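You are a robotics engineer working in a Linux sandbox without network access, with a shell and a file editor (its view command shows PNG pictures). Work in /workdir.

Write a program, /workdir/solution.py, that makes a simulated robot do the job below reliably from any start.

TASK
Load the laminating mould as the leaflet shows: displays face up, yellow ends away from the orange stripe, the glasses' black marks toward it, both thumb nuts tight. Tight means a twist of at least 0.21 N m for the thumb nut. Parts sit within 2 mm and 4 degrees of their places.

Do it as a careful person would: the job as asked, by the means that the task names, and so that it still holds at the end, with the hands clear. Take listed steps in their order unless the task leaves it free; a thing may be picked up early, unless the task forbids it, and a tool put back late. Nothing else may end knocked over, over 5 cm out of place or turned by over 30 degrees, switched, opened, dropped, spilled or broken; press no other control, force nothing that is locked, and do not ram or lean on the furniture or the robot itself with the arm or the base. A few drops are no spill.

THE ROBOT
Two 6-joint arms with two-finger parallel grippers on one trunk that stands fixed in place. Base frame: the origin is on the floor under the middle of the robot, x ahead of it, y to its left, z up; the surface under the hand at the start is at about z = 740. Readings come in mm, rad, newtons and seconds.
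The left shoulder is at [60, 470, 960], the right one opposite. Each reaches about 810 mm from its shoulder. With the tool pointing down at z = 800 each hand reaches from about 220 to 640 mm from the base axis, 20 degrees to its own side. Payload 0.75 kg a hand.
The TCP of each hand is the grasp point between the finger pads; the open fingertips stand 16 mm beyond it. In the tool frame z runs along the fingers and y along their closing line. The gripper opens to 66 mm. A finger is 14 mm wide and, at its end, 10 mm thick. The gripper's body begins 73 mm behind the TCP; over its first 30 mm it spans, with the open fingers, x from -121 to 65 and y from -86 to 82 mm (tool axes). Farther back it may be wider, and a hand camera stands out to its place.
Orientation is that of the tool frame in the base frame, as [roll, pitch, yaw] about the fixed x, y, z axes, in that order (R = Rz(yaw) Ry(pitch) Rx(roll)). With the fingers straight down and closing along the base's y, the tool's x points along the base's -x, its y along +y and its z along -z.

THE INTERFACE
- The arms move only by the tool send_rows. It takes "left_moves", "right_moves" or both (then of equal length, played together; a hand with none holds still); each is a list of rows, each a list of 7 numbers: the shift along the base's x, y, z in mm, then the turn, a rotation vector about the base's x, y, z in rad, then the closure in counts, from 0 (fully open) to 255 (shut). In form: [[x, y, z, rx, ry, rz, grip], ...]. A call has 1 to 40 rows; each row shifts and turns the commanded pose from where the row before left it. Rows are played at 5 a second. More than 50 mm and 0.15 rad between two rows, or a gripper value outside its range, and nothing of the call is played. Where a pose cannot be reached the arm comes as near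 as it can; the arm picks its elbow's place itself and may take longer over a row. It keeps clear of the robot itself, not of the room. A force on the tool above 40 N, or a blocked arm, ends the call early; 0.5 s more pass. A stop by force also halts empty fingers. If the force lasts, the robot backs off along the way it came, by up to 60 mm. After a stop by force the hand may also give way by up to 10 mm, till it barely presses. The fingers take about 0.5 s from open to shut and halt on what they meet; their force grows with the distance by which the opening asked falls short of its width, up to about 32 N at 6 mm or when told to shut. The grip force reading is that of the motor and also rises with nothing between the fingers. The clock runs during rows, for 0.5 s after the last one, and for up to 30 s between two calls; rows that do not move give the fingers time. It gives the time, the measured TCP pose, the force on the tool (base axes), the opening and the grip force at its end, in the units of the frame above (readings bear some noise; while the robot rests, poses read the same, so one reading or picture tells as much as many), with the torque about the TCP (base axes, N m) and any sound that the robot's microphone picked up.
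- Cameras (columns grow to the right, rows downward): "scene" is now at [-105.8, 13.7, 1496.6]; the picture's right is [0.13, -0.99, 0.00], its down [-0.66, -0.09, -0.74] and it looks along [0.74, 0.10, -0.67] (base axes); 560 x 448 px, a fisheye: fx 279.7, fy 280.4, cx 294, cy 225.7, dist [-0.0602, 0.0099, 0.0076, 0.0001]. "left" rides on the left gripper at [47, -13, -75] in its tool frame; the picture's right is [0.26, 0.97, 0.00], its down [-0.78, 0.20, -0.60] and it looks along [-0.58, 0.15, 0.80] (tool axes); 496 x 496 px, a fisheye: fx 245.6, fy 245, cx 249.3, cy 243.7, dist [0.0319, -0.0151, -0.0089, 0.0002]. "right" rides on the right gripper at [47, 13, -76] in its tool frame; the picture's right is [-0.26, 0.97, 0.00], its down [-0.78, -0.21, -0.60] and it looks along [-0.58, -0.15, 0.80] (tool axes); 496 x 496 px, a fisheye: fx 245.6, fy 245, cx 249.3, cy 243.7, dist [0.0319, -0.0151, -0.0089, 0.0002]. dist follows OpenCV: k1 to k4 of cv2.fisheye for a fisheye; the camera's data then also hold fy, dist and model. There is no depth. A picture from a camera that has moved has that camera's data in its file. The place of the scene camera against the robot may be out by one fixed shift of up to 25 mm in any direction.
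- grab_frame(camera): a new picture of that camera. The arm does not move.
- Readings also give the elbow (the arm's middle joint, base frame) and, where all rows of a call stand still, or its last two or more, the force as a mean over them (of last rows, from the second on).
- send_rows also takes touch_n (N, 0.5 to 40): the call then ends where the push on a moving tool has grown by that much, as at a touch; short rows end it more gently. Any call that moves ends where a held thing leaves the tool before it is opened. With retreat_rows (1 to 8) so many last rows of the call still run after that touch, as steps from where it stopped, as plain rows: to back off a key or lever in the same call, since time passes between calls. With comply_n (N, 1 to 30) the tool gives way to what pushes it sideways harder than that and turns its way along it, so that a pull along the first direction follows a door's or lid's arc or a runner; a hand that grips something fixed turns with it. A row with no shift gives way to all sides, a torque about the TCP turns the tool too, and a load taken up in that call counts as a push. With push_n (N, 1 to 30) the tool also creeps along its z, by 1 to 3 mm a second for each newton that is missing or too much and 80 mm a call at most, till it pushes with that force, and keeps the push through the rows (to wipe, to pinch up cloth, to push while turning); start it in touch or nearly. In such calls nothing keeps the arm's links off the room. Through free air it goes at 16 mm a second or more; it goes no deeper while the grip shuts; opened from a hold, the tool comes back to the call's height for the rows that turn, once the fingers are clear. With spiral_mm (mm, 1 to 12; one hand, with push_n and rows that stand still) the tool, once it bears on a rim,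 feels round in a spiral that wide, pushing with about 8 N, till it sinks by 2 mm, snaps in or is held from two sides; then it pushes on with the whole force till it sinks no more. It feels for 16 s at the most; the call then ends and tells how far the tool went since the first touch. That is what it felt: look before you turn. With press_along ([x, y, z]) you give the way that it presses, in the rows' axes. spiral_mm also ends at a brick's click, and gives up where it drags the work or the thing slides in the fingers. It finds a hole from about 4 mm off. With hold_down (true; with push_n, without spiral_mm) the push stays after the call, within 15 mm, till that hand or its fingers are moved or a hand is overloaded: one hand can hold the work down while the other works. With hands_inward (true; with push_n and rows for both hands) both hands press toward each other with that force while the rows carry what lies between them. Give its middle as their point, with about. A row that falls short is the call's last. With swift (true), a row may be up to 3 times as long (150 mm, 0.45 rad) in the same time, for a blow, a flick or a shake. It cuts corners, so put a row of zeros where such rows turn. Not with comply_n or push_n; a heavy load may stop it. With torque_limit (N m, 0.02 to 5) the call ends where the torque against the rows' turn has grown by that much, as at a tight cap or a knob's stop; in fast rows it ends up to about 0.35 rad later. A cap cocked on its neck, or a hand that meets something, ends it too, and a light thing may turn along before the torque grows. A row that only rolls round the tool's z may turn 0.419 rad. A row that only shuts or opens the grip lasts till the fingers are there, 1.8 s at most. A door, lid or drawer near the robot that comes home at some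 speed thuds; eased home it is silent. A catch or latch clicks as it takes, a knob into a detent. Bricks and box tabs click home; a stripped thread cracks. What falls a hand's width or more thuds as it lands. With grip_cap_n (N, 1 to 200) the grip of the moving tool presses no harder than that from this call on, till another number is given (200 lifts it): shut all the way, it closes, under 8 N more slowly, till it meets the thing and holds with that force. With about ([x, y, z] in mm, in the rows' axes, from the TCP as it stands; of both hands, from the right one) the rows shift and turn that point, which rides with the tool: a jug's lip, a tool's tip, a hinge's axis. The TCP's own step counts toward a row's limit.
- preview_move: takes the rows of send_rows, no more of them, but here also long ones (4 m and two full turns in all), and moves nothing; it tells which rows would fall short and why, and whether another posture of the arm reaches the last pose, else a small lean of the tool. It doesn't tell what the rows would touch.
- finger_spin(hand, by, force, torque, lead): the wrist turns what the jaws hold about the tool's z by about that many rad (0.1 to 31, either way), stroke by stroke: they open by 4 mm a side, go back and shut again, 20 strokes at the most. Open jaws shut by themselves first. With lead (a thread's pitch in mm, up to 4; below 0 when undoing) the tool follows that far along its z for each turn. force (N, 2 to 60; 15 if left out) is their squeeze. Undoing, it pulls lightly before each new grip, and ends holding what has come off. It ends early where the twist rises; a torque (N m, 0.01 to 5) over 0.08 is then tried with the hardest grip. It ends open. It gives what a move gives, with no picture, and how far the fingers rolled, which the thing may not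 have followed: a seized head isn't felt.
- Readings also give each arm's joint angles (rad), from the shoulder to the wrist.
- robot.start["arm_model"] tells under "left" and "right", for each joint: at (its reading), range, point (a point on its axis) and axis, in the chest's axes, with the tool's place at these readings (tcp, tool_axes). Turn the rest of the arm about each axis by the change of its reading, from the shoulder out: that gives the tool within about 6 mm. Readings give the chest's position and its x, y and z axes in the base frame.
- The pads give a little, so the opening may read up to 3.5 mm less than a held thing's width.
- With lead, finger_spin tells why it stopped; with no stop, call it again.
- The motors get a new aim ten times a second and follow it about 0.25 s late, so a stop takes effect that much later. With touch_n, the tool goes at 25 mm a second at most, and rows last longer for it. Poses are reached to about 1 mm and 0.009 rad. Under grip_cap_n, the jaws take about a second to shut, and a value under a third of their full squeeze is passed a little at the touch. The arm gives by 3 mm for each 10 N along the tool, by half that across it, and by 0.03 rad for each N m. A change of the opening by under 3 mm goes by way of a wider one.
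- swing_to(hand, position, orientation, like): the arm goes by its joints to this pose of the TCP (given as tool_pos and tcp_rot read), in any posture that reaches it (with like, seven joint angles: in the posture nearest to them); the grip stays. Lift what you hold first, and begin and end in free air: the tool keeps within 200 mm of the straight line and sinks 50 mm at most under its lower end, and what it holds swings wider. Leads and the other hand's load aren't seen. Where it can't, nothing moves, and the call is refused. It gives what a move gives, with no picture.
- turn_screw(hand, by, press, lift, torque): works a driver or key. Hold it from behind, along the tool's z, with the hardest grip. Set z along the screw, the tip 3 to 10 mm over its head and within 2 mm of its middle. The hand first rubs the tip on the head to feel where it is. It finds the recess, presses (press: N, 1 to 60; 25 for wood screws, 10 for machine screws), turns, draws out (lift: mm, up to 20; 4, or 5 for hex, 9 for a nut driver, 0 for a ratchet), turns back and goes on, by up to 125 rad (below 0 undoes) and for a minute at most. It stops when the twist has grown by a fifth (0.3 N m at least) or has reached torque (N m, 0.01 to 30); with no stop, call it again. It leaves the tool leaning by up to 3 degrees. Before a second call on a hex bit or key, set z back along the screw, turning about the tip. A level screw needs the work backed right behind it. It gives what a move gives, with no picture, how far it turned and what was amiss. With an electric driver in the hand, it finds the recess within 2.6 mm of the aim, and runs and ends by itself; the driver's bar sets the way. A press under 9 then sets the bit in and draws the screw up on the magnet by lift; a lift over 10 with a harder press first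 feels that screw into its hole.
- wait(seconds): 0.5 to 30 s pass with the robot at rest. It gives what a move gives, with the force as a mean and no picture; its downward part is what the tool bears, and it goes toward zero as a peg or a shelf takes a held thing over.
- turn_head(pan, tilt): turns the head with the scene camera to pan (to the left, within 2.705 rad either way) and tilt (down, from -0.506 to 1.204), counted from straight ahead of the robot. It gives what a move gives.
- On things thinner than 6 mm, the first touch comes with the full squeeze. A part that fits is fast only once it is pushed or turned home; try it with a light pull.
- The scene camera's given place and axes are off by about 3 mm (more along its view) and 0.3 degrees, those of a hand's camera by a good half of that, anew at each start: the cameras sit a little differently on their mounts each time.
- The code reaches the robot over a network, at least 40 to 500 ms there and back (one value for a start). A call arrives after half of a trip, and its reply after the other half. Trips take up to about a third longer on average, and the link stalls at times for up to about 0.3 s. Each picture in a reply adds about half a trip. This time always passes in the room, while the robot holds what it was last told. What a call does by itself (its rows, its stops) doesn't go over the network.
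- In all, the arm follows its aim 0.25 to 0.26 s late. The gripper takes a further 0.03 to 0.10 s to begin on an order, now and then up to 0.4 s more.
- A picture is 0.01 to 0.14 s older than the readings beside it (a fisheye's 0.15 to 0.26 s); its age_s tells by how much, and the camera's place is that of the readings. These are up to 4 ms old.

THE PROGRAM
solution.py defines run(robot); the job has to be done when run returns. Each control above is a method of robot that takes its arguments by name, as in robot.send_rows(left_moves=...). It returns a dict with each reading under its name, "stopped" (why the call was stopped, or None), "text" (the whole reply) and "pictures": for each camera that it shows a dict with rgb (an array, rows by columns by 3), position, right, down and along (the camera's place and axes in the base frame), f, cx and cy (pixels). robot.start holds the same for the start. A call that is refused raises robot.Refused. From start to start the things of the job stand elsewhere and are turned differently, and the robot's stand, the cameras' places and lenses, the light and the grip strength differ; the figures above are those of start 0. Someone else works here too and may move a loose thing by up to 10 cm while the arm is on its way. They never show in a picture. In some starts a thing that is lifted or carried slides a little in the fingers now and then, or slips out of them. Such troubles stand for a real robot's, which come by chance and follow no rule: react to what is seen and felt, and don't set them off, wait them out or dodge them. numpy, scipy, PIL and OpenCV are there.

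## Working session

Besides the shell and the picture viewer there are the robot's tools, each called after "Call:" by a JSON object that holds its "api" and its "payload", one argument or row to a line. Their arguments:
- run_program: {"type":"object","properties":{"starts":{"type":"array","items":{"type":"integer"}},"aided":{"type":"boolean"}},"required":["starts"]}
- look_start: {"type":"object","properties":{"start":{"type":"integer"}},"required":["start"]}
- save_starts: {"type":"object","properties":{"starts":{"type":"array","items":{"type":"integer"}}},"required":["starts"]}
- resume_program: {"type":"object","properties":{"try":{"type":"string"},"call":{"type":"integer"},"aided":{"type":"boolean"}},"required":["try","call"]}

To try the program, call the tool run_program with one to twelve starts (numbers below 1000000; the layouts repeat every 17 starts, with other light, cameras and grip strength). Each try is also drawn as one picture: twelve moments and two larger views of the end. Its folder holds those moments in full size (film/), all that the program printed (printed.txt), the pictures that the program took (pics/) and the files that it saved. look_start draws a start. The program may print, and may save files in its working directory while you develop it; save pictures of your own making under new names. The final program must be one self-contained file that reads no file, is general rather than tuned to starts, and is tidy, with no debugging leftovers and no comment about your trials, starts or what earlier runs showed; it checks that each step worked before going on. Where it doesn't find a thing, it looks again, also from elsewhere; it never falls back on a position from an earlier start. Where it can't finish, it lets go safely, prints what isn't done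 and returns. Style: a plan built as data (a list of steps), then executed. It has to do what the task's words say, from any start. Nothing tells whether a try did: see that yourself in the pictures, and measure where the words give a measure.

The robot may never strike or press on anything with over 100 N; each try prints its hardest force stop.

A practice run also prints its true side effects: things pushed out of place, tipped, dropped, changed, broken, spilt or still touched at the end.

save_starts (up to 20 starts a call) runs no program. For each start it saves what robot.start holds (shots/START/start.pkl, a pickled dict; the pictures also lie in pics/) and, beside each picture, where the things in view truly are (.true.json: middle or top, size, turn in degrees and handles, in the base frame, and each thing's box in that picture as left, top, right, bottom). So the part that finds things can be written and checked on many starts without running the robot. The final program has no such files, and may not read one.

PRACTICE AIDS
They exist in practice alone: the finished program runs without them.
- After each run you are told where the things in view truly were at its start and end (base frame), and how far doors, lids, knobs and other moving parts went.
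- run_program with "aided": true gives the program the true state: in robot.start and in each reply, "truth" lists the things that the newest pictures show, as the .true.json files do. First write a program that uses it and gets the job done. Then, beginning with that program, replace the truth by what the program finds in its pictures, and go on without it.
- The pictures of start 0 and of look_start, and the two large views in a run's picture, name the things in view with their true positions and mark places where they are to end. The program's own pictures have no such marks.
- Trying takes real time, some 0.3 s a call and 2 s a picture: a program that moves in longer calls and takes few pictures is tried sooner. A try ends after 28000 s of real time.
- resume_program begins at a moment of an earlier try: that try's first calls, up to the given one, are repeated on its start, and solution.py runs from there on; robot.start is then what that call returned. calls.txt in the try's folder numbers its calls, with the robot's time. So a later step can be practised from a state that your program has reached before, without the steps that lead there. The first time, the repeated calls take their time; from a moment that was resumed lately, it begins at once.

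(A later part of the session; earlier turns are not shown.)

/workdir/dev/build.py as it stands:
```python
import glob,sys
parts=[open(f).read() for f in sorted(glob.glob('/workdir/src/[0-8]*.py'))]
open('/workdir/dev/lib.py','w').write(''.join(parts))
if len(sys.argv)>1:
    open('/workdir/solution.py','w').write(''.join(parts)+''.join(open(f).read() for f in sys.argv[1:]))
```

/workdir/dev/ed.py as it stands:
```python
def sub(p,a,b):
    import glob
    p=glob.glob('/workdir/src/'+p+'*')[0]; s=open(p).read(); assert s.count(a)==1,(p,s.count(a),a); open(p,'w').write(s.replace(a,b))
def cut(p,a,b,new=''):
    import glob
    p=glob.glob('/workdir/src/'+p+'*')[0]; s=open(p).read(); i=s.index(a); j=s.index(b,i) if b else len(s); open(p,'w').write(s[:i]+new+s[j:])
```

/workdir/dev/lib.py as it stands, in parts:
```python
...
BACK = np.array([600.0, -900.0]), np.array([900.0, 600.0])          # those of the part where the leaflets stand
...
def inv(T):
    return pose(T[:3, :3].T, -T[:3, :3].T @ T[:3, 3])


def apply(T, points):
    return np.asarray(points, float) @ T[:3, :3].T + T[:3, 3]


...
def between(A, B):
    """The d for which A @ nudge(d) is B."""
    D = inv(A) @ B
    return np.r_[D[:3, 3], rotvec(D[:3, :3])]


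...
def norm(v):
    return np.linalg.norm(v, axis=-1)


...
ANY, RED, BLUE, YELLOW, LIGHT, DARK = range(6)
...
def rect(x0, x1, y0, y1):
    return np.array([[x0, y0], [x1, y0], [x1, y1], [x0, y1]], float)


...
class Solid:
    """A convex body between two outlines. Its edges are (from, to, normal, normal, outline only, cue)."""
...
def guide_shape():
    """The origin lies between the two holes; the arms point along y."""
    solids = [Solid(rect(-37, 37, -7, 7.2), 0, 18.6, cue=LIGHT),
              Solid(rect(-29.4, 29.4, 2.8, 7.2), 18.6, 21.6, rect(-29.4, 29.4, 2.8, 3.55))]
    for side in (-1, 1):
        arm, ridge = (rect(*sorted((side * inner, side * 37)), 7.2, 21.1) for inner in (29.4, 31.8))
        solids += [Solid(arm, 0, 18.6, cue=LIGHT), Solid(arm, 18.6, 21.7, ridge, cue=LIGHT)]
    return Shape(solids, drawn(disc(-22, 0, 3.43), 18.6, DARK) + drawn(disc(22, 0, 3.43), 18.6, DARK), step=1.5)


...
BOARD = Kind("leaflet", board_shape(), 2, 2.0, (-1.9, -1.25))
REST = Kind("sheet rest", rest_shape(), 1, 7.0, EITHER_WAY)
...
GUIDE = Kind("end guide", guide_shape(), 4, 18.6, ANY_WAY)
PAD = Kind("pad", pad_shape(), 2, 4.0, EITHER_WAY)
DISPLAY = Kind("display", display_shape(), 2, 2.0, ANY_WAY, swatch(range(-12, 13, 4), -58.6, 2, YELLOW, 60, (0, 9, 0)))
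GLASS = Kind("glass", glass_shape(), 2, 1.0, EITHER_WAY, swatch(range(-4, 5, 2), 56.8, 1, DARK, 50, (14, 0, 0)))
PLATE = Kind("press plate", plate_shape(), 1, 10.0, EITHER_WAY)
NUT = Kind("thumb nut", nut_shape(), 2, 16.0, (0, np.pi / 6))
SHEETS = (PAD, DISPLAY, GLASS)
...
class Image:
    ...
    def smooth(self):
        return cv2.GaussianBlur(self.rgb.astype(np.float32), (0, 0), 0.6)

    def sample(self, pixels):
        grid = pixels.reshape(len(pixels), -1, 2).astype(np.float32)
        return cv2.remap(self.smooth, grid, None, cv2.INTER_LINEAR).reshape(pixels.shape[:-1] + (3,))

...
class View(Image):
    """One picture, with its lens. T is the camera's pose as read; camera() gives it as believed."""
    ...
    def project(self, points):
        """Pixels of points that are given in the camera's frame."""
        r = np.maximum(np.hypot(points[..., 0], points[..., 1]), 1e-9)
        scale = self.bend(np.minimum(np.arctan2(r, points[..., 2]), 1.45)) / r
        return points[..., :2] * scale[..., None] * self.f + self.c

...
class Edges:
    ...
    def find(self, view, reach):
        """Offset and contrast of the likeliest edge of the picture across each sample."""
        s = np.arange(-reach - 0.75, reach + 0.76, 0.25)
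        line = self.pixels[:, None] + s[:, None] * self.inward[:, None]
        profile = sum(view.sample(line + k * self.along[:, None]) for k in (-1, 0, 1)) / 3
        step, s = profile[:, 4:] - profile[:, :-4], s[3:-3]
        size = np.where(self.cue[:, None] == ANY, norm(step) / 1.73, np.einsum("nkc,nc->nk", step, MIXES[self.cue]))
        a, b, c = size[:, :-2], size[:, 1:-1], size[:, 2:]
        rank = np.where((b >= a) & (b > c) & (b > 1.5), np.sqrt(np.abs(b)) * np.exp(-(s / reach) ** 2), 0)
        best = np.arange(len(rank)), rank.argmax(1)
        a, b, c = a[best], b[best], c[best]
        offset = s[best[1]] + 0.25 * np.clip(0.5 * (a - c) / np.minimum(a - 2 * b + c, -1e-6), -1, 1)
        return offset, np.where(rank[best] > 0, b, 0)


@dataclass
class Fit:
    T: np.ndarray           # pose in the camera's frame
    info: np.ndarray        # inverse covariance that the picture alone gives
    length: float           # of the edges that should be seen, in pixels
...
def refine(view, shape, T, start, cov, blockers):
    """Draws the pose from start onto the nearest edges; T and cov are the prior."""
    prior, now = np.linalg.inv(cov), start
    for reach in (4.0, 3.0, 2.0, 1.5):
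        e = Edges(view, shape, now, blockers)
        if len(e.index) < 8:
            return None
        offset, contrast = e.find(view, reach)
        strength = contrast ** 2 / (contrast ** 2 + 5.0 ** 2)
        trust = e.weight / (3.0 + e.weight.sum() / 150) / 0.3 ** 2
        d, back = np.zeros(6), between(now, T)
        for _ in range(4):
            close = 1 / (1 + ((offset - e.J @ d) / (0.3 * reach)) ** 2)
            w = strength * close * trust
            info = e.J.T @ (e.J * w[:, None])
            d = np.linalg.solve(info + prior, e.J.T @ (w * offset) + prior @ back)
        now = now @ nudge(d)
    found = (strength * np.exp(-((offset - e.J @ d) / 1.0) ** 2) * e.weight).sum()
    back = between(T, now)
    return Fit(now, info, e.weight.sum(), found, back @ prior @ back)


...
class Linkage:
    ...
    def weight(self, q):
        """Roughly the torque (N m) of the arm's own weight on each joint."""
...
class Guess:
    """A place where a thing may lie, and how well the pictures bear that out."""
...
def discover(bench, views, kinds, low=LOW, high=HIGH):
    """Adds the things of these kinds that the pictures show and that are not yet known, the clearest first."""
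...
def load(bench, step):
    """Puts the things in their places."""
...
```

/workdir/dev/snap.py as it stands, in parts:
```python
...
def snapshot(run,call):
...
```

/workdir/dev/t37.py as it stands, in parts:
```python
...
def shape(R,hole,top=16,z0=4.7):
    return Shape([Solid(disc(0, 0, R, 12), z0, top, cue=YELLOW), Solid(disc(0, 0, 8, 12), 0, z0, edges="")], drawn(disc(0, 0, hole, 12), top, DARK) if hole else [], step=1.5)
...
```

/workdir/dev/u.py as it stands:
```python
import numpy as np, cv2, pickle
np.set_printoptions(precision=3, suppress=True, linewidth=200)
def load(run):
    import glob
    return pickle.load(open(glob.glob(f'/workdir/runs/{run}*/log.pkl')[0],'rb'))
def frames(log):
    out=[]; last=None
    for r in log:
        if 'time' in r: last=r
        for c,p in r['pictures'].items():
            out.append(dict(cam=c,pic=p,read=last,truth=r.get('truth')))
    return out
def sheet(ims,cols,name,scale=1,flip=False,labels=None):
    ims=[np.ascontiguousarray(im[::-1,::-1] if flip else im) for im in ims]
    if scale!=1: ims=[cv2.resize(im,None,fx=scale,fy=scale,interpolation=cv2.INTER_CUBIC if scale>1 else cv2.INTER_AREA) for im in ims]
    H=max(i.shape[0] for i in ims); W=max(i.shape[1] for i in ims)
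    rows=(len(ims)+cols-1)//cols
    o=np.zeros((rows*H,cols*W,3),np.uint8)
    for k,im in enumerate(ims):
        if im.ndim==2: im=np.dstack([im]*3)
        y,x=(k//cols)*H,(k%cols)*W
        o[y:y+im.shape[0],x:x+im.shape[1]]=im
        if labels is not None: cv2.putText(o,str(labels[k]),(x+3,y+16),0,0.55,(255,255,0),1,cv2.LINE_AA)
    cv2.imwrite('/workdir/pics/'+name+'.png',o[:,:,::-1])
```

View /workdir/pics/a.png

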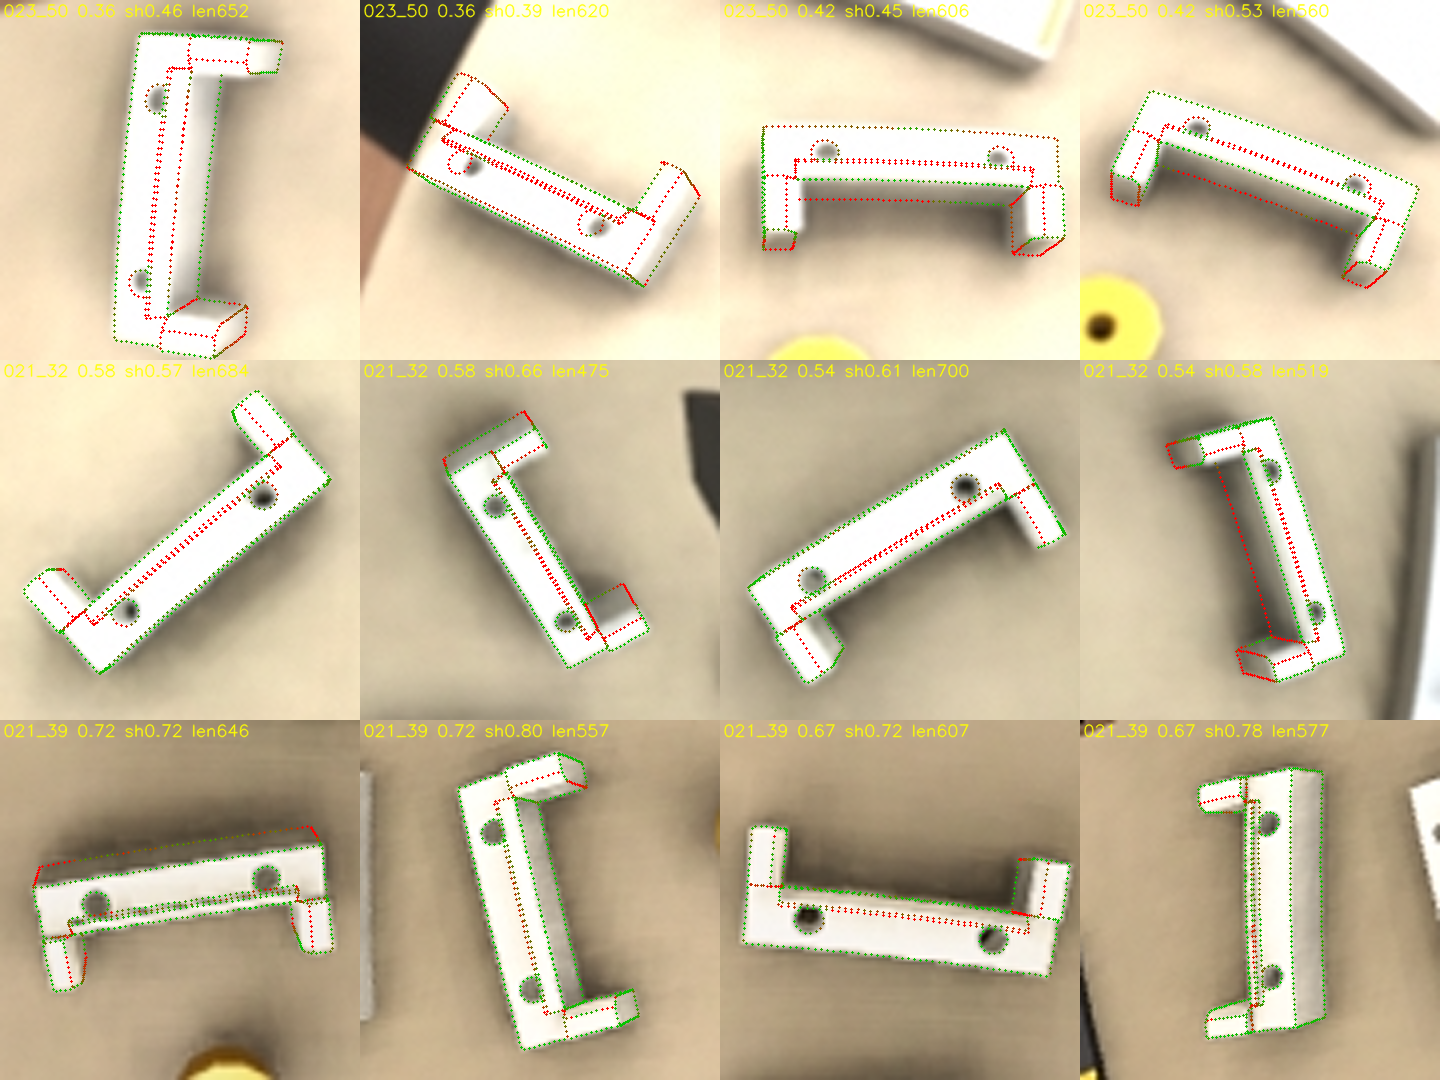

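```bash
cd /workdir/dev; export OMP_NUM_THREADS=1 OPENBLAS_NUM_THREADS=1; python - <<'E'
import glob,numpy as np,cv2
from snap import snapshot
for f in sorted(glob.glob('../cache/s_*_1.pkl')):
    run=f.split('s_')[1][:-6]; b=snapshot(run,1); out=run[-2:]
    for v in (b.views[0],b.views[2],b.views[-2]):
        m=v.smooth.min(2)[v.clear>0]; h=np.bincount(np.rint(m).astype(int),minlength=256)/m.size
        k=225+h[225:].argmax(); out+='  | >245:%.3f >250:%.3f pk%d %.3f'%(h[245:].sum(),h[250:].sum(),k,h[k])
    print(out)
E
cat ../src/20_solids.py | sed -n 25,116p
```

```text
17  | >245:0.000 >250:0.000 pk230 0.041  | >245:0.004 >250:0.003 pk231 0.006  | >245:0.000 >250:0.000 pk225 0.000
19  | >245:0.000 >250:0.000 pk225 0.000  | >245:0.000 >250:0.000 pk226 0.000  | >245:0.000 >250:0.000 pk244 0.000
20  | >245:0.005 >250:0.004 pk230 0.033  | >245:0.000 >250:0.000 pk238 0.007  | >245:0.095 >250:0.094 pk255 0.051
21  | >245:0.000 >250:0.000 pk225 0.000  | >245:0.000 >250:0.000 pk225 0.000  | >245:0.000 >250:0.000 pk225 0.001
22  | >245:0.000 >250:0.000 pk225 0.000  | >245:0.000 >250:0.000 pk225 0.000  | >245:0.014 >250:0.010 pk251 0.004
23  | >245:0.000 >250:0.000 pk225 0.000  | >245:0.000 >250:0.000 pk225 0.000  | >245:0.000 >250:0.000 pk235 0.009
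24  | >245:0.003 >250:0.000 pk235 0.048  | >245:0.000 >250:0.000 pk230 0.000  | >245:0.000 >250:0.000 pk235 0.002
25  | >245:0.000 >250:0.000 pk225 0.023  | >245:0.030 >250:0.022 pk255 0.007  | >245:0.000 >250:0.000 pk230 0.001
18  | >245:0.183 >250:0.180 pk255 0.109  | >245:0.007 >250:0.000 pk247 0.003  | >245:0.007 >250:0.006 pk225 0.003
26  | >245:0.000 >250:0.000 pk225 0.000  | >245:0.003 >250:0.001 pk241 0.001  | >245:0.000 >250:0.000 pk225 0.000
27  | >245:0.132 >250:0.103 pk255 0.037  | >245:0.000 >250:0.000 pk225 0.001  | >245:0.000 >250:0.000 pk225 0.010
28  | >245:0.000 >250:0.000 pk225 0.000  | >245:0.009 >250:0.006 pk242 0.008  | >245:0.019 >250:0.011 pk245 0.004
29  | >245:0.000 >250:0.000 pk225 0.000  | >245:0.000 >250:0.000 pk237 0.007  | >245:0.060 >250:0.034 pk250 0.008
32  | >245:0.001 >250:0.000 pk239 0.000  | >245:0.028 >250:0.020 pk254 0.006  | >245:0.002 >250:0.001 pk241 0.001
33  | >245:0.001 >250:0.000 pk238 0.000  | >245:0.001 >250:0.000 pk244 0.003  | >245:0.000 >250:0.000 pk226 0.000
34  | >245:0.000 >250:0.000 pk225 0.000  | >245:0.000 >250:0.000 pk226 0.000  | >245:0.007 >250:0.000 pk234 0.020
39  | >245:0.000 >250:0.000 pk239 0.001  | >245:0.017 >250:0.010 pk226 0.004  | >245:0.003 >250:0.002 pk225 0.008
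42  | >245:0.000 >250:0.000 pk227 0.000  | >245:0.000 >250:0.000 pk237 0.001  | >245:0.011 >250:0.002 pk246 0.004
40  | >245:0.000 >250:0.000 pk225 0.000  | >245:0.002 >250:0.000 pk231 0.001  | >245:0.000 >250:0.000 pk232 0.001
41  | >245:0.000 >250:0.000 pk227 0.022  | >245:0.000 >250:0.000 pk225 0.003  | >245:0.000 >250:0.000 pk242 0.001
43  | >245:0.000 >250:0.000 pk225 0.005  | >245:0.000 >250:0.000 pk229 0.007  | >245:0.021 >250:0.014 pk255 0.005
44  | >245:0.000 >250:0.000 pk231 0.000  | >245:0.006 >250:0.000 pk227 0.007  | >245:0.001 >250:0.000 pk225 0.005
46  | >245:0.000 >250:0.000 pk230 0.033  | >245:0.018 >250:0.013 pk255 0.005  | >245:0.000 >250:0.000 pk225 0.000
47  | >245:0.000 >250:0.000 pk226 0.018  | >245:0.008 >250:0.004 pk231 0.006  | >245:0.000 >250:0.000 pk225 0.000
48  | >245:0.000 >250:0.000 pk225 0.000  | >245:0.065 >250:0.036 pk254 0.013  | >245:0.001 >250:0.000 pk225 0.001
49  | >245:0.000 >250:0.000 pk225 0.033  | >245:0.000 >250:0.000 pk225 0.000  | >245:0.003 >250:0.001 pk225 0.002
50  | >245:0.004 >250:0.004 pk233 0.046  | >245:0.109 >250:0.093 pk254 0.036  | >245:0.016 >250:0.010 pk227 0.005
59  | >245:0.032 >250:0.000 pk239 0.022  | >245:0.000 >250:0.000 pk225 0.008  | >245:0.002 >250:0.001 pk229 0.005
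    return np.array(points)


def at_height(outline, z):
    return np.c_[outline, np.full(len(outline), float(z))]


class Solid:
    """A convex body between two outlines. Its edges are (from, to, normal, normal, outline only, cue)."""

    def __init__(self, low, z0, z1, high=None, edges="top side foot", cue=ANY):
        a, b = at_height(low, z0), at_height(low if high is None else high, z1)
        a2, b2 = np.roll(a, -1, 0), np.roll(b, -1, 0)
        sides = unit(np.cross(b2 - a, b - a2))
        sides *= np.sign(((a - np.r_[a, b].mean(0)) * sides).sum(1))[:, None]
        up = np.array([0, 0, 1.0])
        self.points = np.r_[a, b]
        normals = np.r_[sides, [up, -up]]
        self.planes = np.c_[normals, (self.points @ normals.T).max(0)]
        self.edges = []
        for i, n in enumerate(sides):
            if "top" in edges or "rim" in edges:
                self.edges.append((b[i], b2[i], up, n, "rim" in edges, cue))
            if "foot" in edges:
                self.edges.append((a[i], a2[i], -up, n, False, cue))
            if "side" in edges:
                self.edges.append((a[i], b[i], sides[i - 1], n, sides[i - 1] @ n > 0.6, cue))


def drawn(outline, z, cue=ANY, sides=None):
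    """Edges of a mark on a level face."""
    p, up = at_height(outline, z), np.array([0, 0, 1.0])
    return [(p[i], p[(i + 1) % len(p)], up, up, False, cue) for i in sides or range(len(p))]


class Shape:
    """Solids and marks, with sample points along their edges."""

    def __init__(self, solids, marks=(), step=2.0, counts=None):
        self.solids = solids
        self.planes = np.vstack([s.planes for s in solids])
        self.starts = np.cumsum([0] + [len(s.planes) for s in solids[:-1]])
        self.corners = np.vstack([s.points for s in solids])
        self.centre = (self.corners.min(0) + self.corners.max(0)) / 2
        self.radius = norm(self.corners - self.centre).max()
        edges = [e for s in solids for e in s.edges] + list(marks)
        if not edges:
            return
        a, b, n1, n2, outline = (np.array([e[k] for e in edges]) for k in range(5))
        self.counts = np.ceil(norm(b - a) / step).astype(int) if counts is None else counts
        self.edge = np.repeat(np.arange(len(edges)), self.counts)
        t = np.concatenate([(np.arange(n) + 0.5) / n for n in self.counts])
        i = self.edge
        self.points = a[i] + t[:, None] * (b - a)[i]
        self.along = unit(b - a)[i]
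        self.length = (norm(b - a) / self.counts)[i]
        self.n1, self.n2, self.outline = n1[i], n2[i], outline[i]
        self.cue = np.array([e[5] for e in edges])[i]
        self.marked = (self.n1 * self.n2).sum(1) > 0.9999
        self.outward = unit(np.where(self.marked[:, None], np.cross(self.along, self.n1), self.n1 + self.n2))
        into1, into2 = np.cross(self.along, self.n1), np.cross(self.along, self.n2)
        into1 *= -np.sign((into1 * self.n2).sum(1))[:, None]
        into2 *= -np.sign((into2 * self.n1).sum(1))[:, None]
        covered = [self.depth(self.points + 0.2 * (n + into)) > 0 for n, into in ((self.n1, into1), (self.n2, into2))]
        beyond = [self.depth(self.points - 0.2 * (n + into)) > 0 for n, into in ((self.n1, into1), (self.n2, into2))]
        standing = self.depth(self.points + 0.2 * self.outward) > 0
        seam = (covered[0] & beyond[1] | covered[1] & beyond[0]) & ~standing
        self.real = self.marked | ~(seam | covered[0] & covered[1])
        self.hollow = standing & ~self.marked

    def depth(self, points):
        """How far each point lies inside the body (negative outside)."""
        out = points @ self.planes[:, :3].T - self.planes[:, 3]
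        return -np.maximum.reduceat(out, self.starts, axis=1).min(1)

    def hides(self, eye, points, margin=-0.1):
        """Whether the body, grown by the margin, lies between the eye and each point."""
        room = self.planes[:, 3] + margin - self.planes[:, :3] @ eye
        slope = (points - eye) @ self.planes[:, :3].T
        t = room / np.where(np.abs(slope) < 1e-9, 1e-9, slope)
        enter = np.maximum.reduceat(np.where(slope < 0, t, 0), self.starts, axis=1)
        leave = np.minimum.reduceat(np.where(slope >= 0, t, 1), self.starts, axis=1)
        return (enter < np.minimum(leave, 1)).any(1)

    def visible(self, eye):
        """Indices of the edge samples that face the eye and that the body itself does not hide."""
        sight = unit(eye - self.points)
        f1, f2 = (sight * self.n1).sum(1), (sight * self.n2).sum(1)
        facing = np.where(self.hollow, (f1 > 0) | (f2 > 0), np.where(self.outline, f1 * f2 < 0, (f1 > 0) | (f2 > 0)))
        i = np.flatnonzero(self.real & facing)
        return i[~self.hides(eye, self.points[i])]
```

```bash
cd /workdir/dev; export OMP_NUM_THREADS=1 OPENBLAS_NUM_THREADS=1; cat > t62.py <<'E'
"""t62.py runs: runs the stock-taking on stored views; per kind the lowest adopted score and the best false one"""
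import sys,glob,numpy as np,lib
from lib import *
from snap import snapshot
runs=sys.argv[1:] or [f.split('s_')[1][:-6] for f in sorted(glob.glob('../cache/s_*_1.pkl'))]
for run in runs:
    b=snapshot(run,1); lib.note=lambda *a:None; allv=b.views; views=allv[1:]; G=[]; A=[]
    w,ad=Guess.weigh,Guess.adopt
    def w2(s,bench): w(s,bench); G.append(s)
    def a2(s,bench): A.append(s); return ad(s,bench)
    Guess.weigh,Guess.adopt=w2,a2
    discover(b,allv,[BOARD],*BACK); discover(b,allv,[PLATE]); discover(b,views,SHEETS); discover(b,allv,[REST,GUIDE,NUT])
    Guess.weigh,Guess.adopt=w,ad
    out=run[-2:]
    for k in (PLATE,PAD,DISPLAY,GLASS,REST,GUIDE,NUT):
        tr=[np.array(x['centre'][:2]) for x in b.truth if x['name'].split()[-1]==k.name.split()[-1]]
        def d(g): return min([norm(apply(g.T,k.shape.centre)[:2]-c) for c in tr],default=0)
        a=[g for g in A if g.kind is k]; f=[g.score for g in G if g.kind is k and g not in A and d(g)>20]
        out+=' | %s%s %.2f/%.2f'%(k.name.split()[-1][:2],('!%d'%len(a) if len(a)!=k.count else '')+'X'*any(d(g)>16 for g in a),min([g.score for g in a],default=0),max(f,default=0))
    print(out,flush=True)
E
cat > /tmp/p.py <<'E'
from ed import *
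sub('25','''Solid(rect(-29.4, 29.4, 2.8, 7.2), 18.6, 21.6, rect(-29.4, 29.4, 2.8, 3.55))]''','''Solid(rect(-29.4, 29.4, 2.8, 7.2), 18.6, 21.6, rect(-29.4, 29.4, 2.8, 3.55), "rim")]''')
sub('25','''Solid(arm, 18.6, 21.7, ridge, cue=LIGHT)''','''Solid(arm, 18.6, 21.7, ridge, "rim", LIGHT)''')
sub('35','''    found = (strength * np.exp(-((offset - e.J @ d) / 1.0) ** 2) * e.weight).sum()
    back = between(T, now)
    return Fit(now, info, e.weight.sum(), found, back @ prior @ back)''','''    found = strength * np.exp(-((offset - e.J @ d) / 1.0) ** 2)
    expected = np.maximum(found, 1 - 0.8 * e.dazzled(view))
    back = between(T, now)
    return Fit(now, info, expected @ e.weight, found @ e.weight, back @ prior @ back)''')
sub('35','''        return offset, np.where(rank[best] > 0, b, 0)
''','''        return offset, np.where(rank[best] > 0, b, 0)

    def dazzled(self, view):
        """For each sample, from 0 to 1: whether the picture is too bright there to show an edge."""
        line = self.pixels[:, None] + np.array([[-1.5], [0], [1.5]]) * self.inward[:, None]
        return np.clip((view.sample(line).mean(2).min(1) - 236) / 10, 0, 1)
''')
E
python /tmp/p.py 2>&1 || PYTHONPATH=. python /tmp/p.py; python build.py; R=$(ls ../cache/s_*_1.pkl | sed 's/.*s_//; s/_1.pkl//'); A=$(echo $R | cut -d' ' -f1-14); B=$(echo $R | cut -d' ' -f15-); time (python t62.py $A > /tmp/a.txt 2>&1 & python t62.py $B > /tmp/b.txt 2>&1; wait); cat /tmp/a.txt /tmp/b.txt | cut -c1-200
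```

```text
Traceback (most recent call last):
  File "/tmp/p.py", line 1, in <module>
    from ed import *
ModuleNotFoundError: No module named 'ed'
17 | pl 0.83/0.27 | pa 0.86/0.20 | di 0.77/0.38 | gl 0.82/0.23 | re 0.53/0.41 | gu 0.60/0.34 | nu 0.64/0.22
19 | pl 0.85/0.14 | pa 0.86/0.21 | di 0.79/0.46 | gl 0.82/0.35 | reX 0.53/0.15 | gu 0.62/0.34 | nu 0.67/0.26
20 | pl 0.88/0.24 | pa 0.87/0.31 | di 0.79/0.40 | gl 0.81/0.54 | re 0.66/0.64 | gu 0.62/0.31 | nu 0.67/0.30
21 | pl 0.87/0.34 | pa 0.82/0.13 | di 0.75/0.28 | gl 0.88/0.20 | re 0.57/0.51 | gu 0.53/0.26 | nu 0.53/0.21
22 | pl 0.81/0.36 | pa 0.87/0.41 | di 0.74/0.40 | gl 0.82/0.28 | re 0.61/0.47 | gu 0.60/0.28 | nu 0.58/0.20
23 | pl 0.88/0.41 | pa 0.88/0.32 | di 0.80/0.51 | gl 0.82/0.50 | re 0.64/0.58 | gu 0.69/0.38 | nu 0.65/0.17
24 | pl 0.83/0.48 | pa 0.85/0.59 | di 0.79/0.38 | gl 0.84/0.20 | re 0.68/0.58 | gu 0.63/0.38 | nu 0.64/0.30
25 | pl 0.84/0.36 | pa 0.87/0.11 | di 0.76/0.38 | gl 0.85/0.23 | re 0.67/0.55 | gu 0.58/0.30 | nu 0.60/0.21
18 | pl 0.86/0.35 | pa 0.85/0.29 | di 0.77/0.24 | gl 0.85/0.25 | re 0.56/0.18 | gu 0.54/0.30 | nu 0.59/0.20
26 | pl 0.86/0.41 | pa 0.86/0.16 | di 0.82/0.50 | gl 0.84/0.55 | re 0.69/0.61 | gu 0.65/0.32 | nu 0.63/0.28
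27 | pl 0.88/0.44 | pa 0.87/0.17 | di 0.74/0.28 | gl 0.82/0.26 | re 0.68/0.60 | gu 0.65/0.38 | nu 0.64/0.31
28 | pl 0.89/0.37 | pa 0.86/0.23 | di 0.76/0.36 | gl 0.88/0.21 | re 0.67/0.59 | gu 0.59/0.34 | nu 0.62/0.22
29 | pl 0.86/0.28 | pa 0.88/0.30 | di 0.75/0.47 | gl 0.83/0.21 | re 0.63/0.53 | gu 0.67/0.39 | nu 0.67/0.22
32 | pl 0.85/0.37 | pa 0.87/0.48 | di 0.75/0.65 | gl 0.84/0.30 | re 0.67/0.52 | gu 0.64/0.33 | nu 0.59/0.30
33 | pl 0.87/0.35 | pa 0.87/0.30 | di 0.80/0.42 | gl 0.73/0.30 | re 0.64/0.52 | gu 0.65/0.35 | nu 0.69/0.30
34 | pl 0.82/0.32 | pa 0.85/0.44 | di 0.79/0.46 | gl 0.89/0.41 | re 0.60/0.13 | gu 0.65/0.33 | nu 0.60/0.20
39 | pl 0.87/0.33 | pa 0.88/0.47 | di 0.81/0.38 | gl 0.86/0.30 | re 0.67/0.56 | gu 0.70/0.35 | nu 0.69/0.21
42 | pl 0.86/0.39 | pa 0.87/0.21 | di 0.82/0.65 | gl 0.84/0.23 | re 0.68/0.56 | gu 0.66/0.38 | nu 0.63/0.24
40 | pl 0.87/0.34 | pa 0.86/0.18 | di 0.79/0.55 | gl 0.82/0.46 | re 0.62/0.50 | gu 0.64/0.32 | nu 0.65/0.14
41 | pl 0.81/0.43 | pa 0.85/0.56 | di 0.78/0.44 | gl 0.85/0.58 | re 0.68/0.61 | gu 0.63/0.40 | nu 0.66/0.30
43 | pl 0.87/0.50 | pa 0.88/0.46 | di 0.81/0.35 | gl 0.85/0.16 | re 0.70/0.64 | gu 0.62/0.36 | nu 0.59/0.28
44 | pl 0.88/0.47 | pa 0.87/0.34 | di 0.80/0.44 | gl 0.80/0.22 | re 0.66/0.60 | gu 0.60/0.37 | nu 0.56/0.23
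46 | pl 0.82/0.35 | pa 0.86/0.29 | di 0.71/0.43 | gl 0.81/0.33 | re 0.61/0.50 | gu 0.57/0.35 | nu 0.65/0.23
47 | pl 0.83/0.23 | pa 0.88/0.34 | di 0.78/0.52 | gl 0.87/0.38 | re 0.65/0.16 | gu 0.65/0.44 | nu 0.64/0.23
48 | pl 0.85/0.35 | pa 0.87/0.15 | di 0.82/0.46 | gl 0.87/0.26 | re 0.67/0.56 | gu 0.67/0.36 | nu 0.65/0.16
49 | pl 0.87/0.35 | pa 0.86/0.49 | di 0.78/0.51 | gl 0.86/0.31 | re 0.67/0.49 | gu 0.63/0.31 | nu 0.62/0.28
50 | pl 0.84/0.35 | pa 0.85/0.18 | di 0.76/0.45 | gl 0.74/0.24 | re 0.59/0.49 | gu 0.50/0.39 | nu 0.51/0.26
59 | pl 0.81/0.32 | pa 0.86/0.17 | di 0.78/0.39 | gl 0.86/0.22 | re 0.63/0.50 | gu 0.60/0.32 | nu 0.64/0.20
real	8m28.608s
user	16m1.380s
sys	0m1.816s
```

```bash
cd /workdir; cat src/55_ground.py; sed -n 60,118p src/45_belief.py; sed -n 60,111p src/74_shoves.py; grep -l "t180" -r runs/*/notes.txt 2>/dev/null; grep -n "^def \|^[A-Z_, ]* = " src/10_math.py src/32_fingers.py
```

```text
# ---------------------------------------------------------------- room to move

def along_edges(corners, step):
    """Points on the lines between all corners of a convex body, one for each cell of that size."""
    pairs = np.array(list(itertools.combinations(corners, 2)))
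    t = np.linspace(0, 1, 2 + int(2 * norm(pairs[:, 0] - pairs[:, 1]).max() / step))[:, None]
    points = np.r_[corners, (pairs[:, :1] + t * (pairs[:, 1:] - pairs[:, :1])).reshape(-1, 3)]
    return points[np.unique(np.floor(points / step), axis=0, return_index=True)[1]]


@functools.cache
def skin(shape):
    """Points on the underside of a shape."""
    low, high = shape.corners.min(0), shape.corners.max(0)
    grid = lattice(*(np.linspace(a + 0.3, b - 0.3, int((b - a) / 6) + 2) for a, b in zip(low[:2], high[:2])), (0,))
    columns = grid[:, None] + np.outer(np.arange(0, high[2]), [0, 0, 1])
    inside = shape.depth(columns.reshape(-1, 3) + [0, 0, 0.05]).reshape(len(grid), -1) > 0
    return columns[np.arange(len(grid)), inside.argmax(1)][inside.any(1)]


def lattice(*axes):
    return np.array(list(itertools.product(*axes)), float)


TIP = 16.5
FINGERTIP = lattice(np.linspace(-7, 7, 5), np.linspace(0, 10, 4), (TIP, 10, 3))
FINGER = np.vstack([along_edges(part, 8.0) for part in FINGER_PARTS])
FINGER = np.r_[FINGER[FINGER[:, 2] < 0], lattice((-7, 0, 7), (0, 5, 10), (-4, -11))]
BODY = lattice(np.linspace(-121, 65, 12), np.linspace(-86, 86, 11), (-73, -103))


SHEET_FACE = lattice(np.linspace(-28.7, 28.7, 29), np.linspace(-62.7, 62.7, 41), (0,))
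SHEET_FACE = SHEET_FACE[norm(np.maximum(np.abs(SHEET_FACE[:, :2]) - [22.6, 56.6], 0)) < 6.4]


def both_fingers(points, gap):
    return np.r_[on_finger(points, 1, gap), on_finger(points, -1, gap)]


def fingertips(*gaps):
    return np.vstack([both_fingers(FINGERTIP, gap) for gap in gaps])


def near_trunk(tools):
    """Whether the hand comes so near to the robot's body that the arm may stop short."""
    return tools[..., 0, :] @ [-30, 0, -80, 1] < 262


class Ground:
    """A map of the things' heights, one cell to a millimetre."""

    CORNER, SIZE = np.array([50, -850]), (900, 1700)

    def __init__(self, things, floor=TABLE):
        self.maps = {0: np.full(self.SIZE, floor, np.float32)}
        for thing in things:
            self.paint(thing.shape, thing.T)

    def paint(self, shape, T):
        for solid in shape.solids:
            corners = apply(T, solid.points)[:, :2] - self.CORNER
            low, high = np.maximum(corners.min(0).astype(int), 0), np.minimum(corners.max(0).astype(int) + 2, self.SIZE)
            if (high <= low).any():
                continue
            inside = np.zeros(high - low, np.uint8)
            cv2.fillConvexPoly(inside, cv2.convexHull(np.rint((corners - low)[:, ::-1]).astype(np.int32)), 1)
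            i, j = np.nonzero(inside)
            planes = solid.planes * [1, 1, 1, -1] @ inv(T)
            planes = planes[planes[:, 2] > 0.3]
            z = (-(np.c_[i, j] + low + self.CORNER) @ planes[:, :2].T - planes[:, 3]) / planes[:, 2]
            np.maximum.at(self.maps[0], (i + low[0], j + low[1]), z.min(1, initial=apply(T, solid.points)[:, 2].max()))

    def height(self, points, grow=0):
        """The greatest height within grow mm of each point."""
        if grow not in self.maps:
            self.maps[grow] = cv2.dilate(self.maps[0], cv2.getStructuringElement(cv2.MORPH_ELLIPSE, (2 * grow + 1,) * 2))
        i, j = (np.clip(points[..., k] + (0.5 - self.CORNER[k]), 0, self.SIZE[k] - 1).astype(np.int32) for k in (0, 1))
        return self.maps[grow][i, j]

    def over(self, T, points, grow):
        """For each pose, how high the points that ride on it stay over the ground."""
        least = []
        for part in np.array_split(np.float32(T).reshape(-1, 4, 4), 1 + T.size * len(points) // 4_000_000):
            placed = np.float32(points) @ np.swapaxes(part[:, :3, :3], 1, 2) + part[:, None, :3, 3]
            least.append((placed[..., 2] - self.height(placed, grow)).min(-1))
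        return np.concatenate(least).reshape(T.shape[:-2])[()]

    def over_hand(self, T, gap, grow=2):
        """The same for the hand without its fingertips."""
        return np.minimum(self.over(T, both_fingers(FINGER, gap), grow + 1), self.over(T, BODY, 12) - 4)

    def over_all(self, T, gap, load=None, grow=12):
        points = fingertips(gap)
        if load is not None:
            points = np.r_[points, load]
        return np.minimum(self.over(T, points, grow), self.over_hand(T, gap, grow - 1))

    def resting(self, T, stiffness, load=(0, 0, 0), face=SHEET_FACE):
        """The pose near T in which a sheet lies on the ground, when it is loaded at a point; stiffness keeps its tilt near that of T."""
        points = apply(T, face)
        rises = np.float32(np.c_[self.height(points) - T[2, 3], T[:2, 3] - points[:, :2]])
        start = slope = -T[:2, 2] / T[2, 2]
        for step in (0.025, 0.006, 0.0015):
            slopes = slope + step * lattice(range(-4, 5), range(-4, 5))
            heights = (np.float32(np.c_[np.ones(len(slopes)), slopes]) @ rises.T).max(1)
            best = (heights + slopes @ (T[:2, :3] @ load) + stiffness * norm(slopes - start) ** 2).argmin()
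            slope = slopes[best]
        return pose(rot(np.cross(T[:3, 2], unit(np.r_[-slope, 1]))) @ T[:3, :3], T[:3, 3] + [0, 0, heights[best]])
            for member in self.members:
                member.correct(change[member.slot])
        link = self.cov @ H.T
        self.cov -= link @ np.linalg.solve(np.eye(6) + info @ (cov + noise), info) @ link.T
        self.cov = (self.cov + self.cov.T) / 2

    def measure(self, outer, inner, T, cov):
        """Takes in that one frame stands at T in the other, give or take cov."""
        now, _, prior = self.relative(outer, inner)
        found = now @ nudge(prior @ np.linalg.solve(prior + cov, between(now, T)))
        self.learn(outer, inner, found, np.linalg.inv(cov), 0)


class Thing:
    """A thing on the table. Its pose is kept in the frame of what carries it: the table, the mould or a hand."""

    def __init__(self, belief, kind, T, cov):
        self.belief, self.kind, self.shape = belief, kind, kind.tracked
        self.carrier, self.local = None, T
        self.under = []         # the sheets that lie on it
        self.ends = 0.0         # how sure it is which end is which
        self.fresh = False      # whether it was seen from close by since it last moved
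        self.seat_failed = False    # whether it was seen not to sit right, where it lies now
        self.misses = 0         # how often a hand has failed to take it
        self.shoves = 0         # how often it was drawn along
        self.screwed = 0.0      # how far a nut was turned down its stud (rad)
        self.tight = False
        belief.enrol(self, cov)

    def correct(self, d):
        self.local = self.local @ nudge(d)

    def frame(self):
        return self.belief.step(self.carrier.frame() if self.carrier else self.belief.base(), self.local, self.slot)

    @property
    def T(self):
        return self.carrier.T @ self.local if self.carrier else self.local

    def hand_to(self, carrier):
        self.local, H, _ = self.belief.relative(carrier.frame if carrier else self.belief.base, self.frame)
        self.carrier, cov = carrier, self.belief.cov
        cov[self.slot] = H @ cov
        cov[:, self.slot] = cov @ H.T

    def turn(self, by):
        """Takes the thing's frame to be turned by that much against what it was."""
        self.local, A, cov = self.local @ by, adjoint(inv(by)), self.belief.cov
        cov[self.slot] = A @ cov[self.slot]
        cov[:, self.slot] = cov[:, self.slot] @ A.T

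    def loosen(self, mm, degrees):
        """Adds doubt along the thing's axes, or along the tool's if a hand holds it."""
        A = adjoint(inv(self.local)) if isinstance(self.carrier, Arm) else np.eye(6)
        self.belief.loosen(self.slot, A @ spread(mm, degrees) @ A.T)

    def put(self, local, mm, degrees):
        self.local = local
        self.belief.reset(self.slot, spread(mm, degrees))
    def points(self):
        """The best points at which to press, each with its risk: the sheet should lie firm and level under them."""
        found = []
        for point in lattice((0, -14, 14), (0, -24, 24, -46, 46), (0,)):
            tilt = max(tilt_of(self.pressed(point + aside)) for aside in lattice((-5, 5), (-8, 8), (0,)))
            risk = 6 * tilt + norm(point / [40, 100, 1]) + self.bench.random.uniform(0, 0.5 * self.sheet.shoves)
            found.append((risk + self.pressing(self.pressed(point)[None], point)[0], risk, point))
        return [(risk, point) for whole, risk, point in sorted(found, key=lambda f: f[0])[:3] if whole < np.inf]

    def taking(self, places):
        """For each place, the risk of taking the sheet from there. Where that needs another shove, an open place near a shoulder is best."""
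        plain, arms = self.routes.plain, self.bench.arms
        points = places[:, None, :3, 3] + self.face @ np.swapaxes(places[:, :3, :3], 1, 2)
        hemmed = (self.ground.height(points, 20) > points[..., 2] + 1).mean(1)
        far = np.min([norm(places[:, :2, 3] - arm.linkage.shoulder[:2]) for arm in arms], 0)
        risk = np.min([(self.routes.setting(arm, places, plain) + plain.risk).min(1) for arm in arms], 0)
        return np.minimum(risk, 4 + 10 * hemmed + np.maximum(far - 520, 0) / 20) + 4 * (self.around.loose.height(points, 5) > 0).mean(1)

    def best(self):
        """The safest shove, or None. The sheet may follow only a part of the way."""
        guiding = [yaw_of(thing.T) for thing in self.bench.all(MOULD, REST)]
        headings = np.r_[np.arange(20) * np.pi / 10, np.add.outer(guiding, np.arange(4) * np.pi / 2).ravel()]
        found, shoves = [], []
        for (risk, point), heading in itertools.product(self.points(), headings):
            path = self.sliding(point, heading)
            if len(path) >= 5:
                ends = np.array([self.ground.resting(T, 15, face=self.face) for T in path[::2]])
                risks, steps = self.taking(ends), np.arange(len(ends))
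                risks = 0.7 * risks + 0.3 * risks[steps * 3 // 4] + steps / 12
                last = 2 + risks[2:].argmin()
                found.append((risk + risks[last], point, path[:2 * last + 1], ends[last]))
        for risk, point, path, end in sorted(found, key=lambda f: f[0])[:8]:
            more, arm, tools = self.pressing(path, point)
            shoves.append(Shove(1.2 + self.sheet.shoves + risk + more, self.sheet, arm, inv(self.sheet.T) @ tools, inv(self.sheet.T) @ end))
        return min((shove for shove in shoves if shove.risk < np.inf), key=lambda shove: shove.risk, default=None)


def next_move(bench, thing, goals, aside=False):
    """What to do next to get a thing to a goal: carry it, draw it along, or carry a neighbour out of the way."""
    leg = Routes(bench, thing).best(goals(thing), aside)
    if thing.carrier in bench.arms or leg and leg.hold.risk < 2.5:
        return leg
    moves = [(leg.hold.risk, leg)] if leg else []
    if thing.kind in SHEETS and (shove := Shoves(bench, thing).best()):
        moves.append((shove.risk, shove))
    for other in bench.neighbours(thing):
        if not other.under:
            then = Routes(bench, thing, other).best(goals(thing), aside)
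            first = then and then.hold.risk < 3 and Routes(bench, other).best(goals(other), True)
            if first:
                moves.append((then.hold.risk + first.hold.risk + STOP_RISK, first))
    return min(moves, key=lambda move: move[0], default=(0, None))[1]
src/10_math.py:12:TABLE, OPEN = 740.0, 66.0
src/10_math.py:13:LOW, HIGH = np.array([240.0, -520.0]), np.array([760.0, 560.0])     # corners of the table's working part
src/10_math.py:14:BACK = np.array([600.0, -900.0]), np.array([900.0, 600.0])          # those of the part where the leaflets stand
src/10_math.py:15:HANDS = ("left", "right")
src/10_math.py:16:DOWN = np.diag([-1.0, 1.0, -1.0])
src/10_math.py:21:def rot(v):
src/10_math.py:25:def rotvec(R):
src/10_math.py:29:def pose(R=None, p=(0, 0, 0)):
src/10_math.py:30:    T = np.eye(4)
src/10_math.py:37:def shift(x=0.0, y=0.0, z=0.0):
src/10_math.py:41:def flat(x, y, z, yaw=0.0):
src/10_math.py:45:def inv(T):
src/10_math.py:49:def apply(T, points):
src/10_math.py:53:def nudge(d):
src/10_math.py:58:def between(A, B):
src/10_math.py:60:    D = inv(A) @ B
src/10_math.py:64:def adjoint(T):
src/10_math.py:66:    R = T[:3, :3]
src/10_math.py:70:def yaw_of(T):
src/10_math.py:74:def tilt_of(T):
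src/10_math.py:78:def wrap(angle):
src/10_math.py:82:def unit(v):
src/10_math.py:86:def norm(v):
src/10_math.py:90:def spread(mm, degrees):
src/32_fingers.py:5:TIP_FRONT, TIP_BACK = np.array([9.3, 0.5, 18.1]), np.array([-0.7, 0.1, 17.0])
src/32_fingers.py:6:ROOT_BACK, RIDGE_FRONT = np.array([-26.2, 7.1, -53.6]), np.array([17.4, 20.8, -24.8])
src/32_fingers.py:7:FINGER_PARTS = [
src/32_fingers.py:15:def on_finger(points, side, gap):
src/32_fingers.py:19:def mask_gripper(view, eye, gap):
src/32_fingers.py:34:def finger_lines(gap):
```

```bash
cd /workdir/dev; export OMP_NUM_THREADS=1; python - <<'E'
import pickle,glob
for d in sorted(glob.glob('../runs/01[4-9]*/log.pkl')+glob.glob('../runs/020_start17/log.pkl')+glob.glob('../runs/022*/log.pkl')):
    try: L=pickle.load(open(d,'rb'))
    except Exception: continue
    if not isinstance(L[0],tuple): continue
    hits=[(i,t['name'][-3:],t['centre'],t['tilt']) for i,e in enumerate(L) if e[0]=='grab_frame' for t in (e[2].get('truth') or []) if t['name'] in('thumb nut','end guide') and t.get('tilt',0)>70]
    if hits: print(d,len(hits),hits[0],[h[0] for h in hits][:14])
E
```

```text
../runs/016_start14/log.pkl 24 (441, 'nut', [398.0, -155.0, 795.0], 90) [441, 443, 445, 447, 449, 451, 453, 455, 457, 459, 462, 464, 466, 468]
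../runs/018_start9/log.pkl 21 (322, 'nut', [338.0, 151.0, 748.0], 180) [322, 324, 326, 328, 330, 332, 334, 336, 337, 339, 340, 342, 343, 345]
../runs/019_start14/log.pkl 27 (119, 'nut', [328.0, -213.0, 748.0], 180) [119, 121, 123, 125, 127, 129, 131, 133, 134, 136, 137, 139, 140, 142]
```

```bash
cd /workdir/dev; export OMP_NUM_THREADS=1; python - <<'E'
import pickle,numpy as np,cv2
from lib import *
from u import sheet
ims=[];lab=[]
for run,lo in (('016_start14',441),('018_start9',322),('019_start14',119)):
    L=pickle.load(open(f'../runs/{run}/log.pkl','rb')); n=0
    for i in range(lo,len(L)):
        if L[i][0]!='grab_frame' or L[i][1]['camera']=='scene': continue
        t=[t for t in L[i][2].get('truth') or [] if t['name']=='thumb nut' and t['tilt']>70]
        if not t: continue
        v=View(L[i][2]['pictures'][L[i][1]['camera']]); cam=L[i][2].get('cam',v.T); P=apply(inv(cam),np.array(t[0]['centre']))
        p=v.project(P).astype(int)
        if norm(P)>330 or norm(p-248)>190: continue
        ims.append(cv2.resize(cv2.copyMakeBorder(v.rgb,50,50,50,50,0)[p[1]+10:p[1]+90,p[0]+10:p[0]+90],None,fx=3.5,fy=3.5,interpolation=cv2.INTER_CUBIC)); lab.append('%s:%d d%d'%(run[:3],i,norm(P))); n+=1
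        if n==5: break
sheet(ims,5,'a',labels=lab)
E
```

```text
(no output)
```

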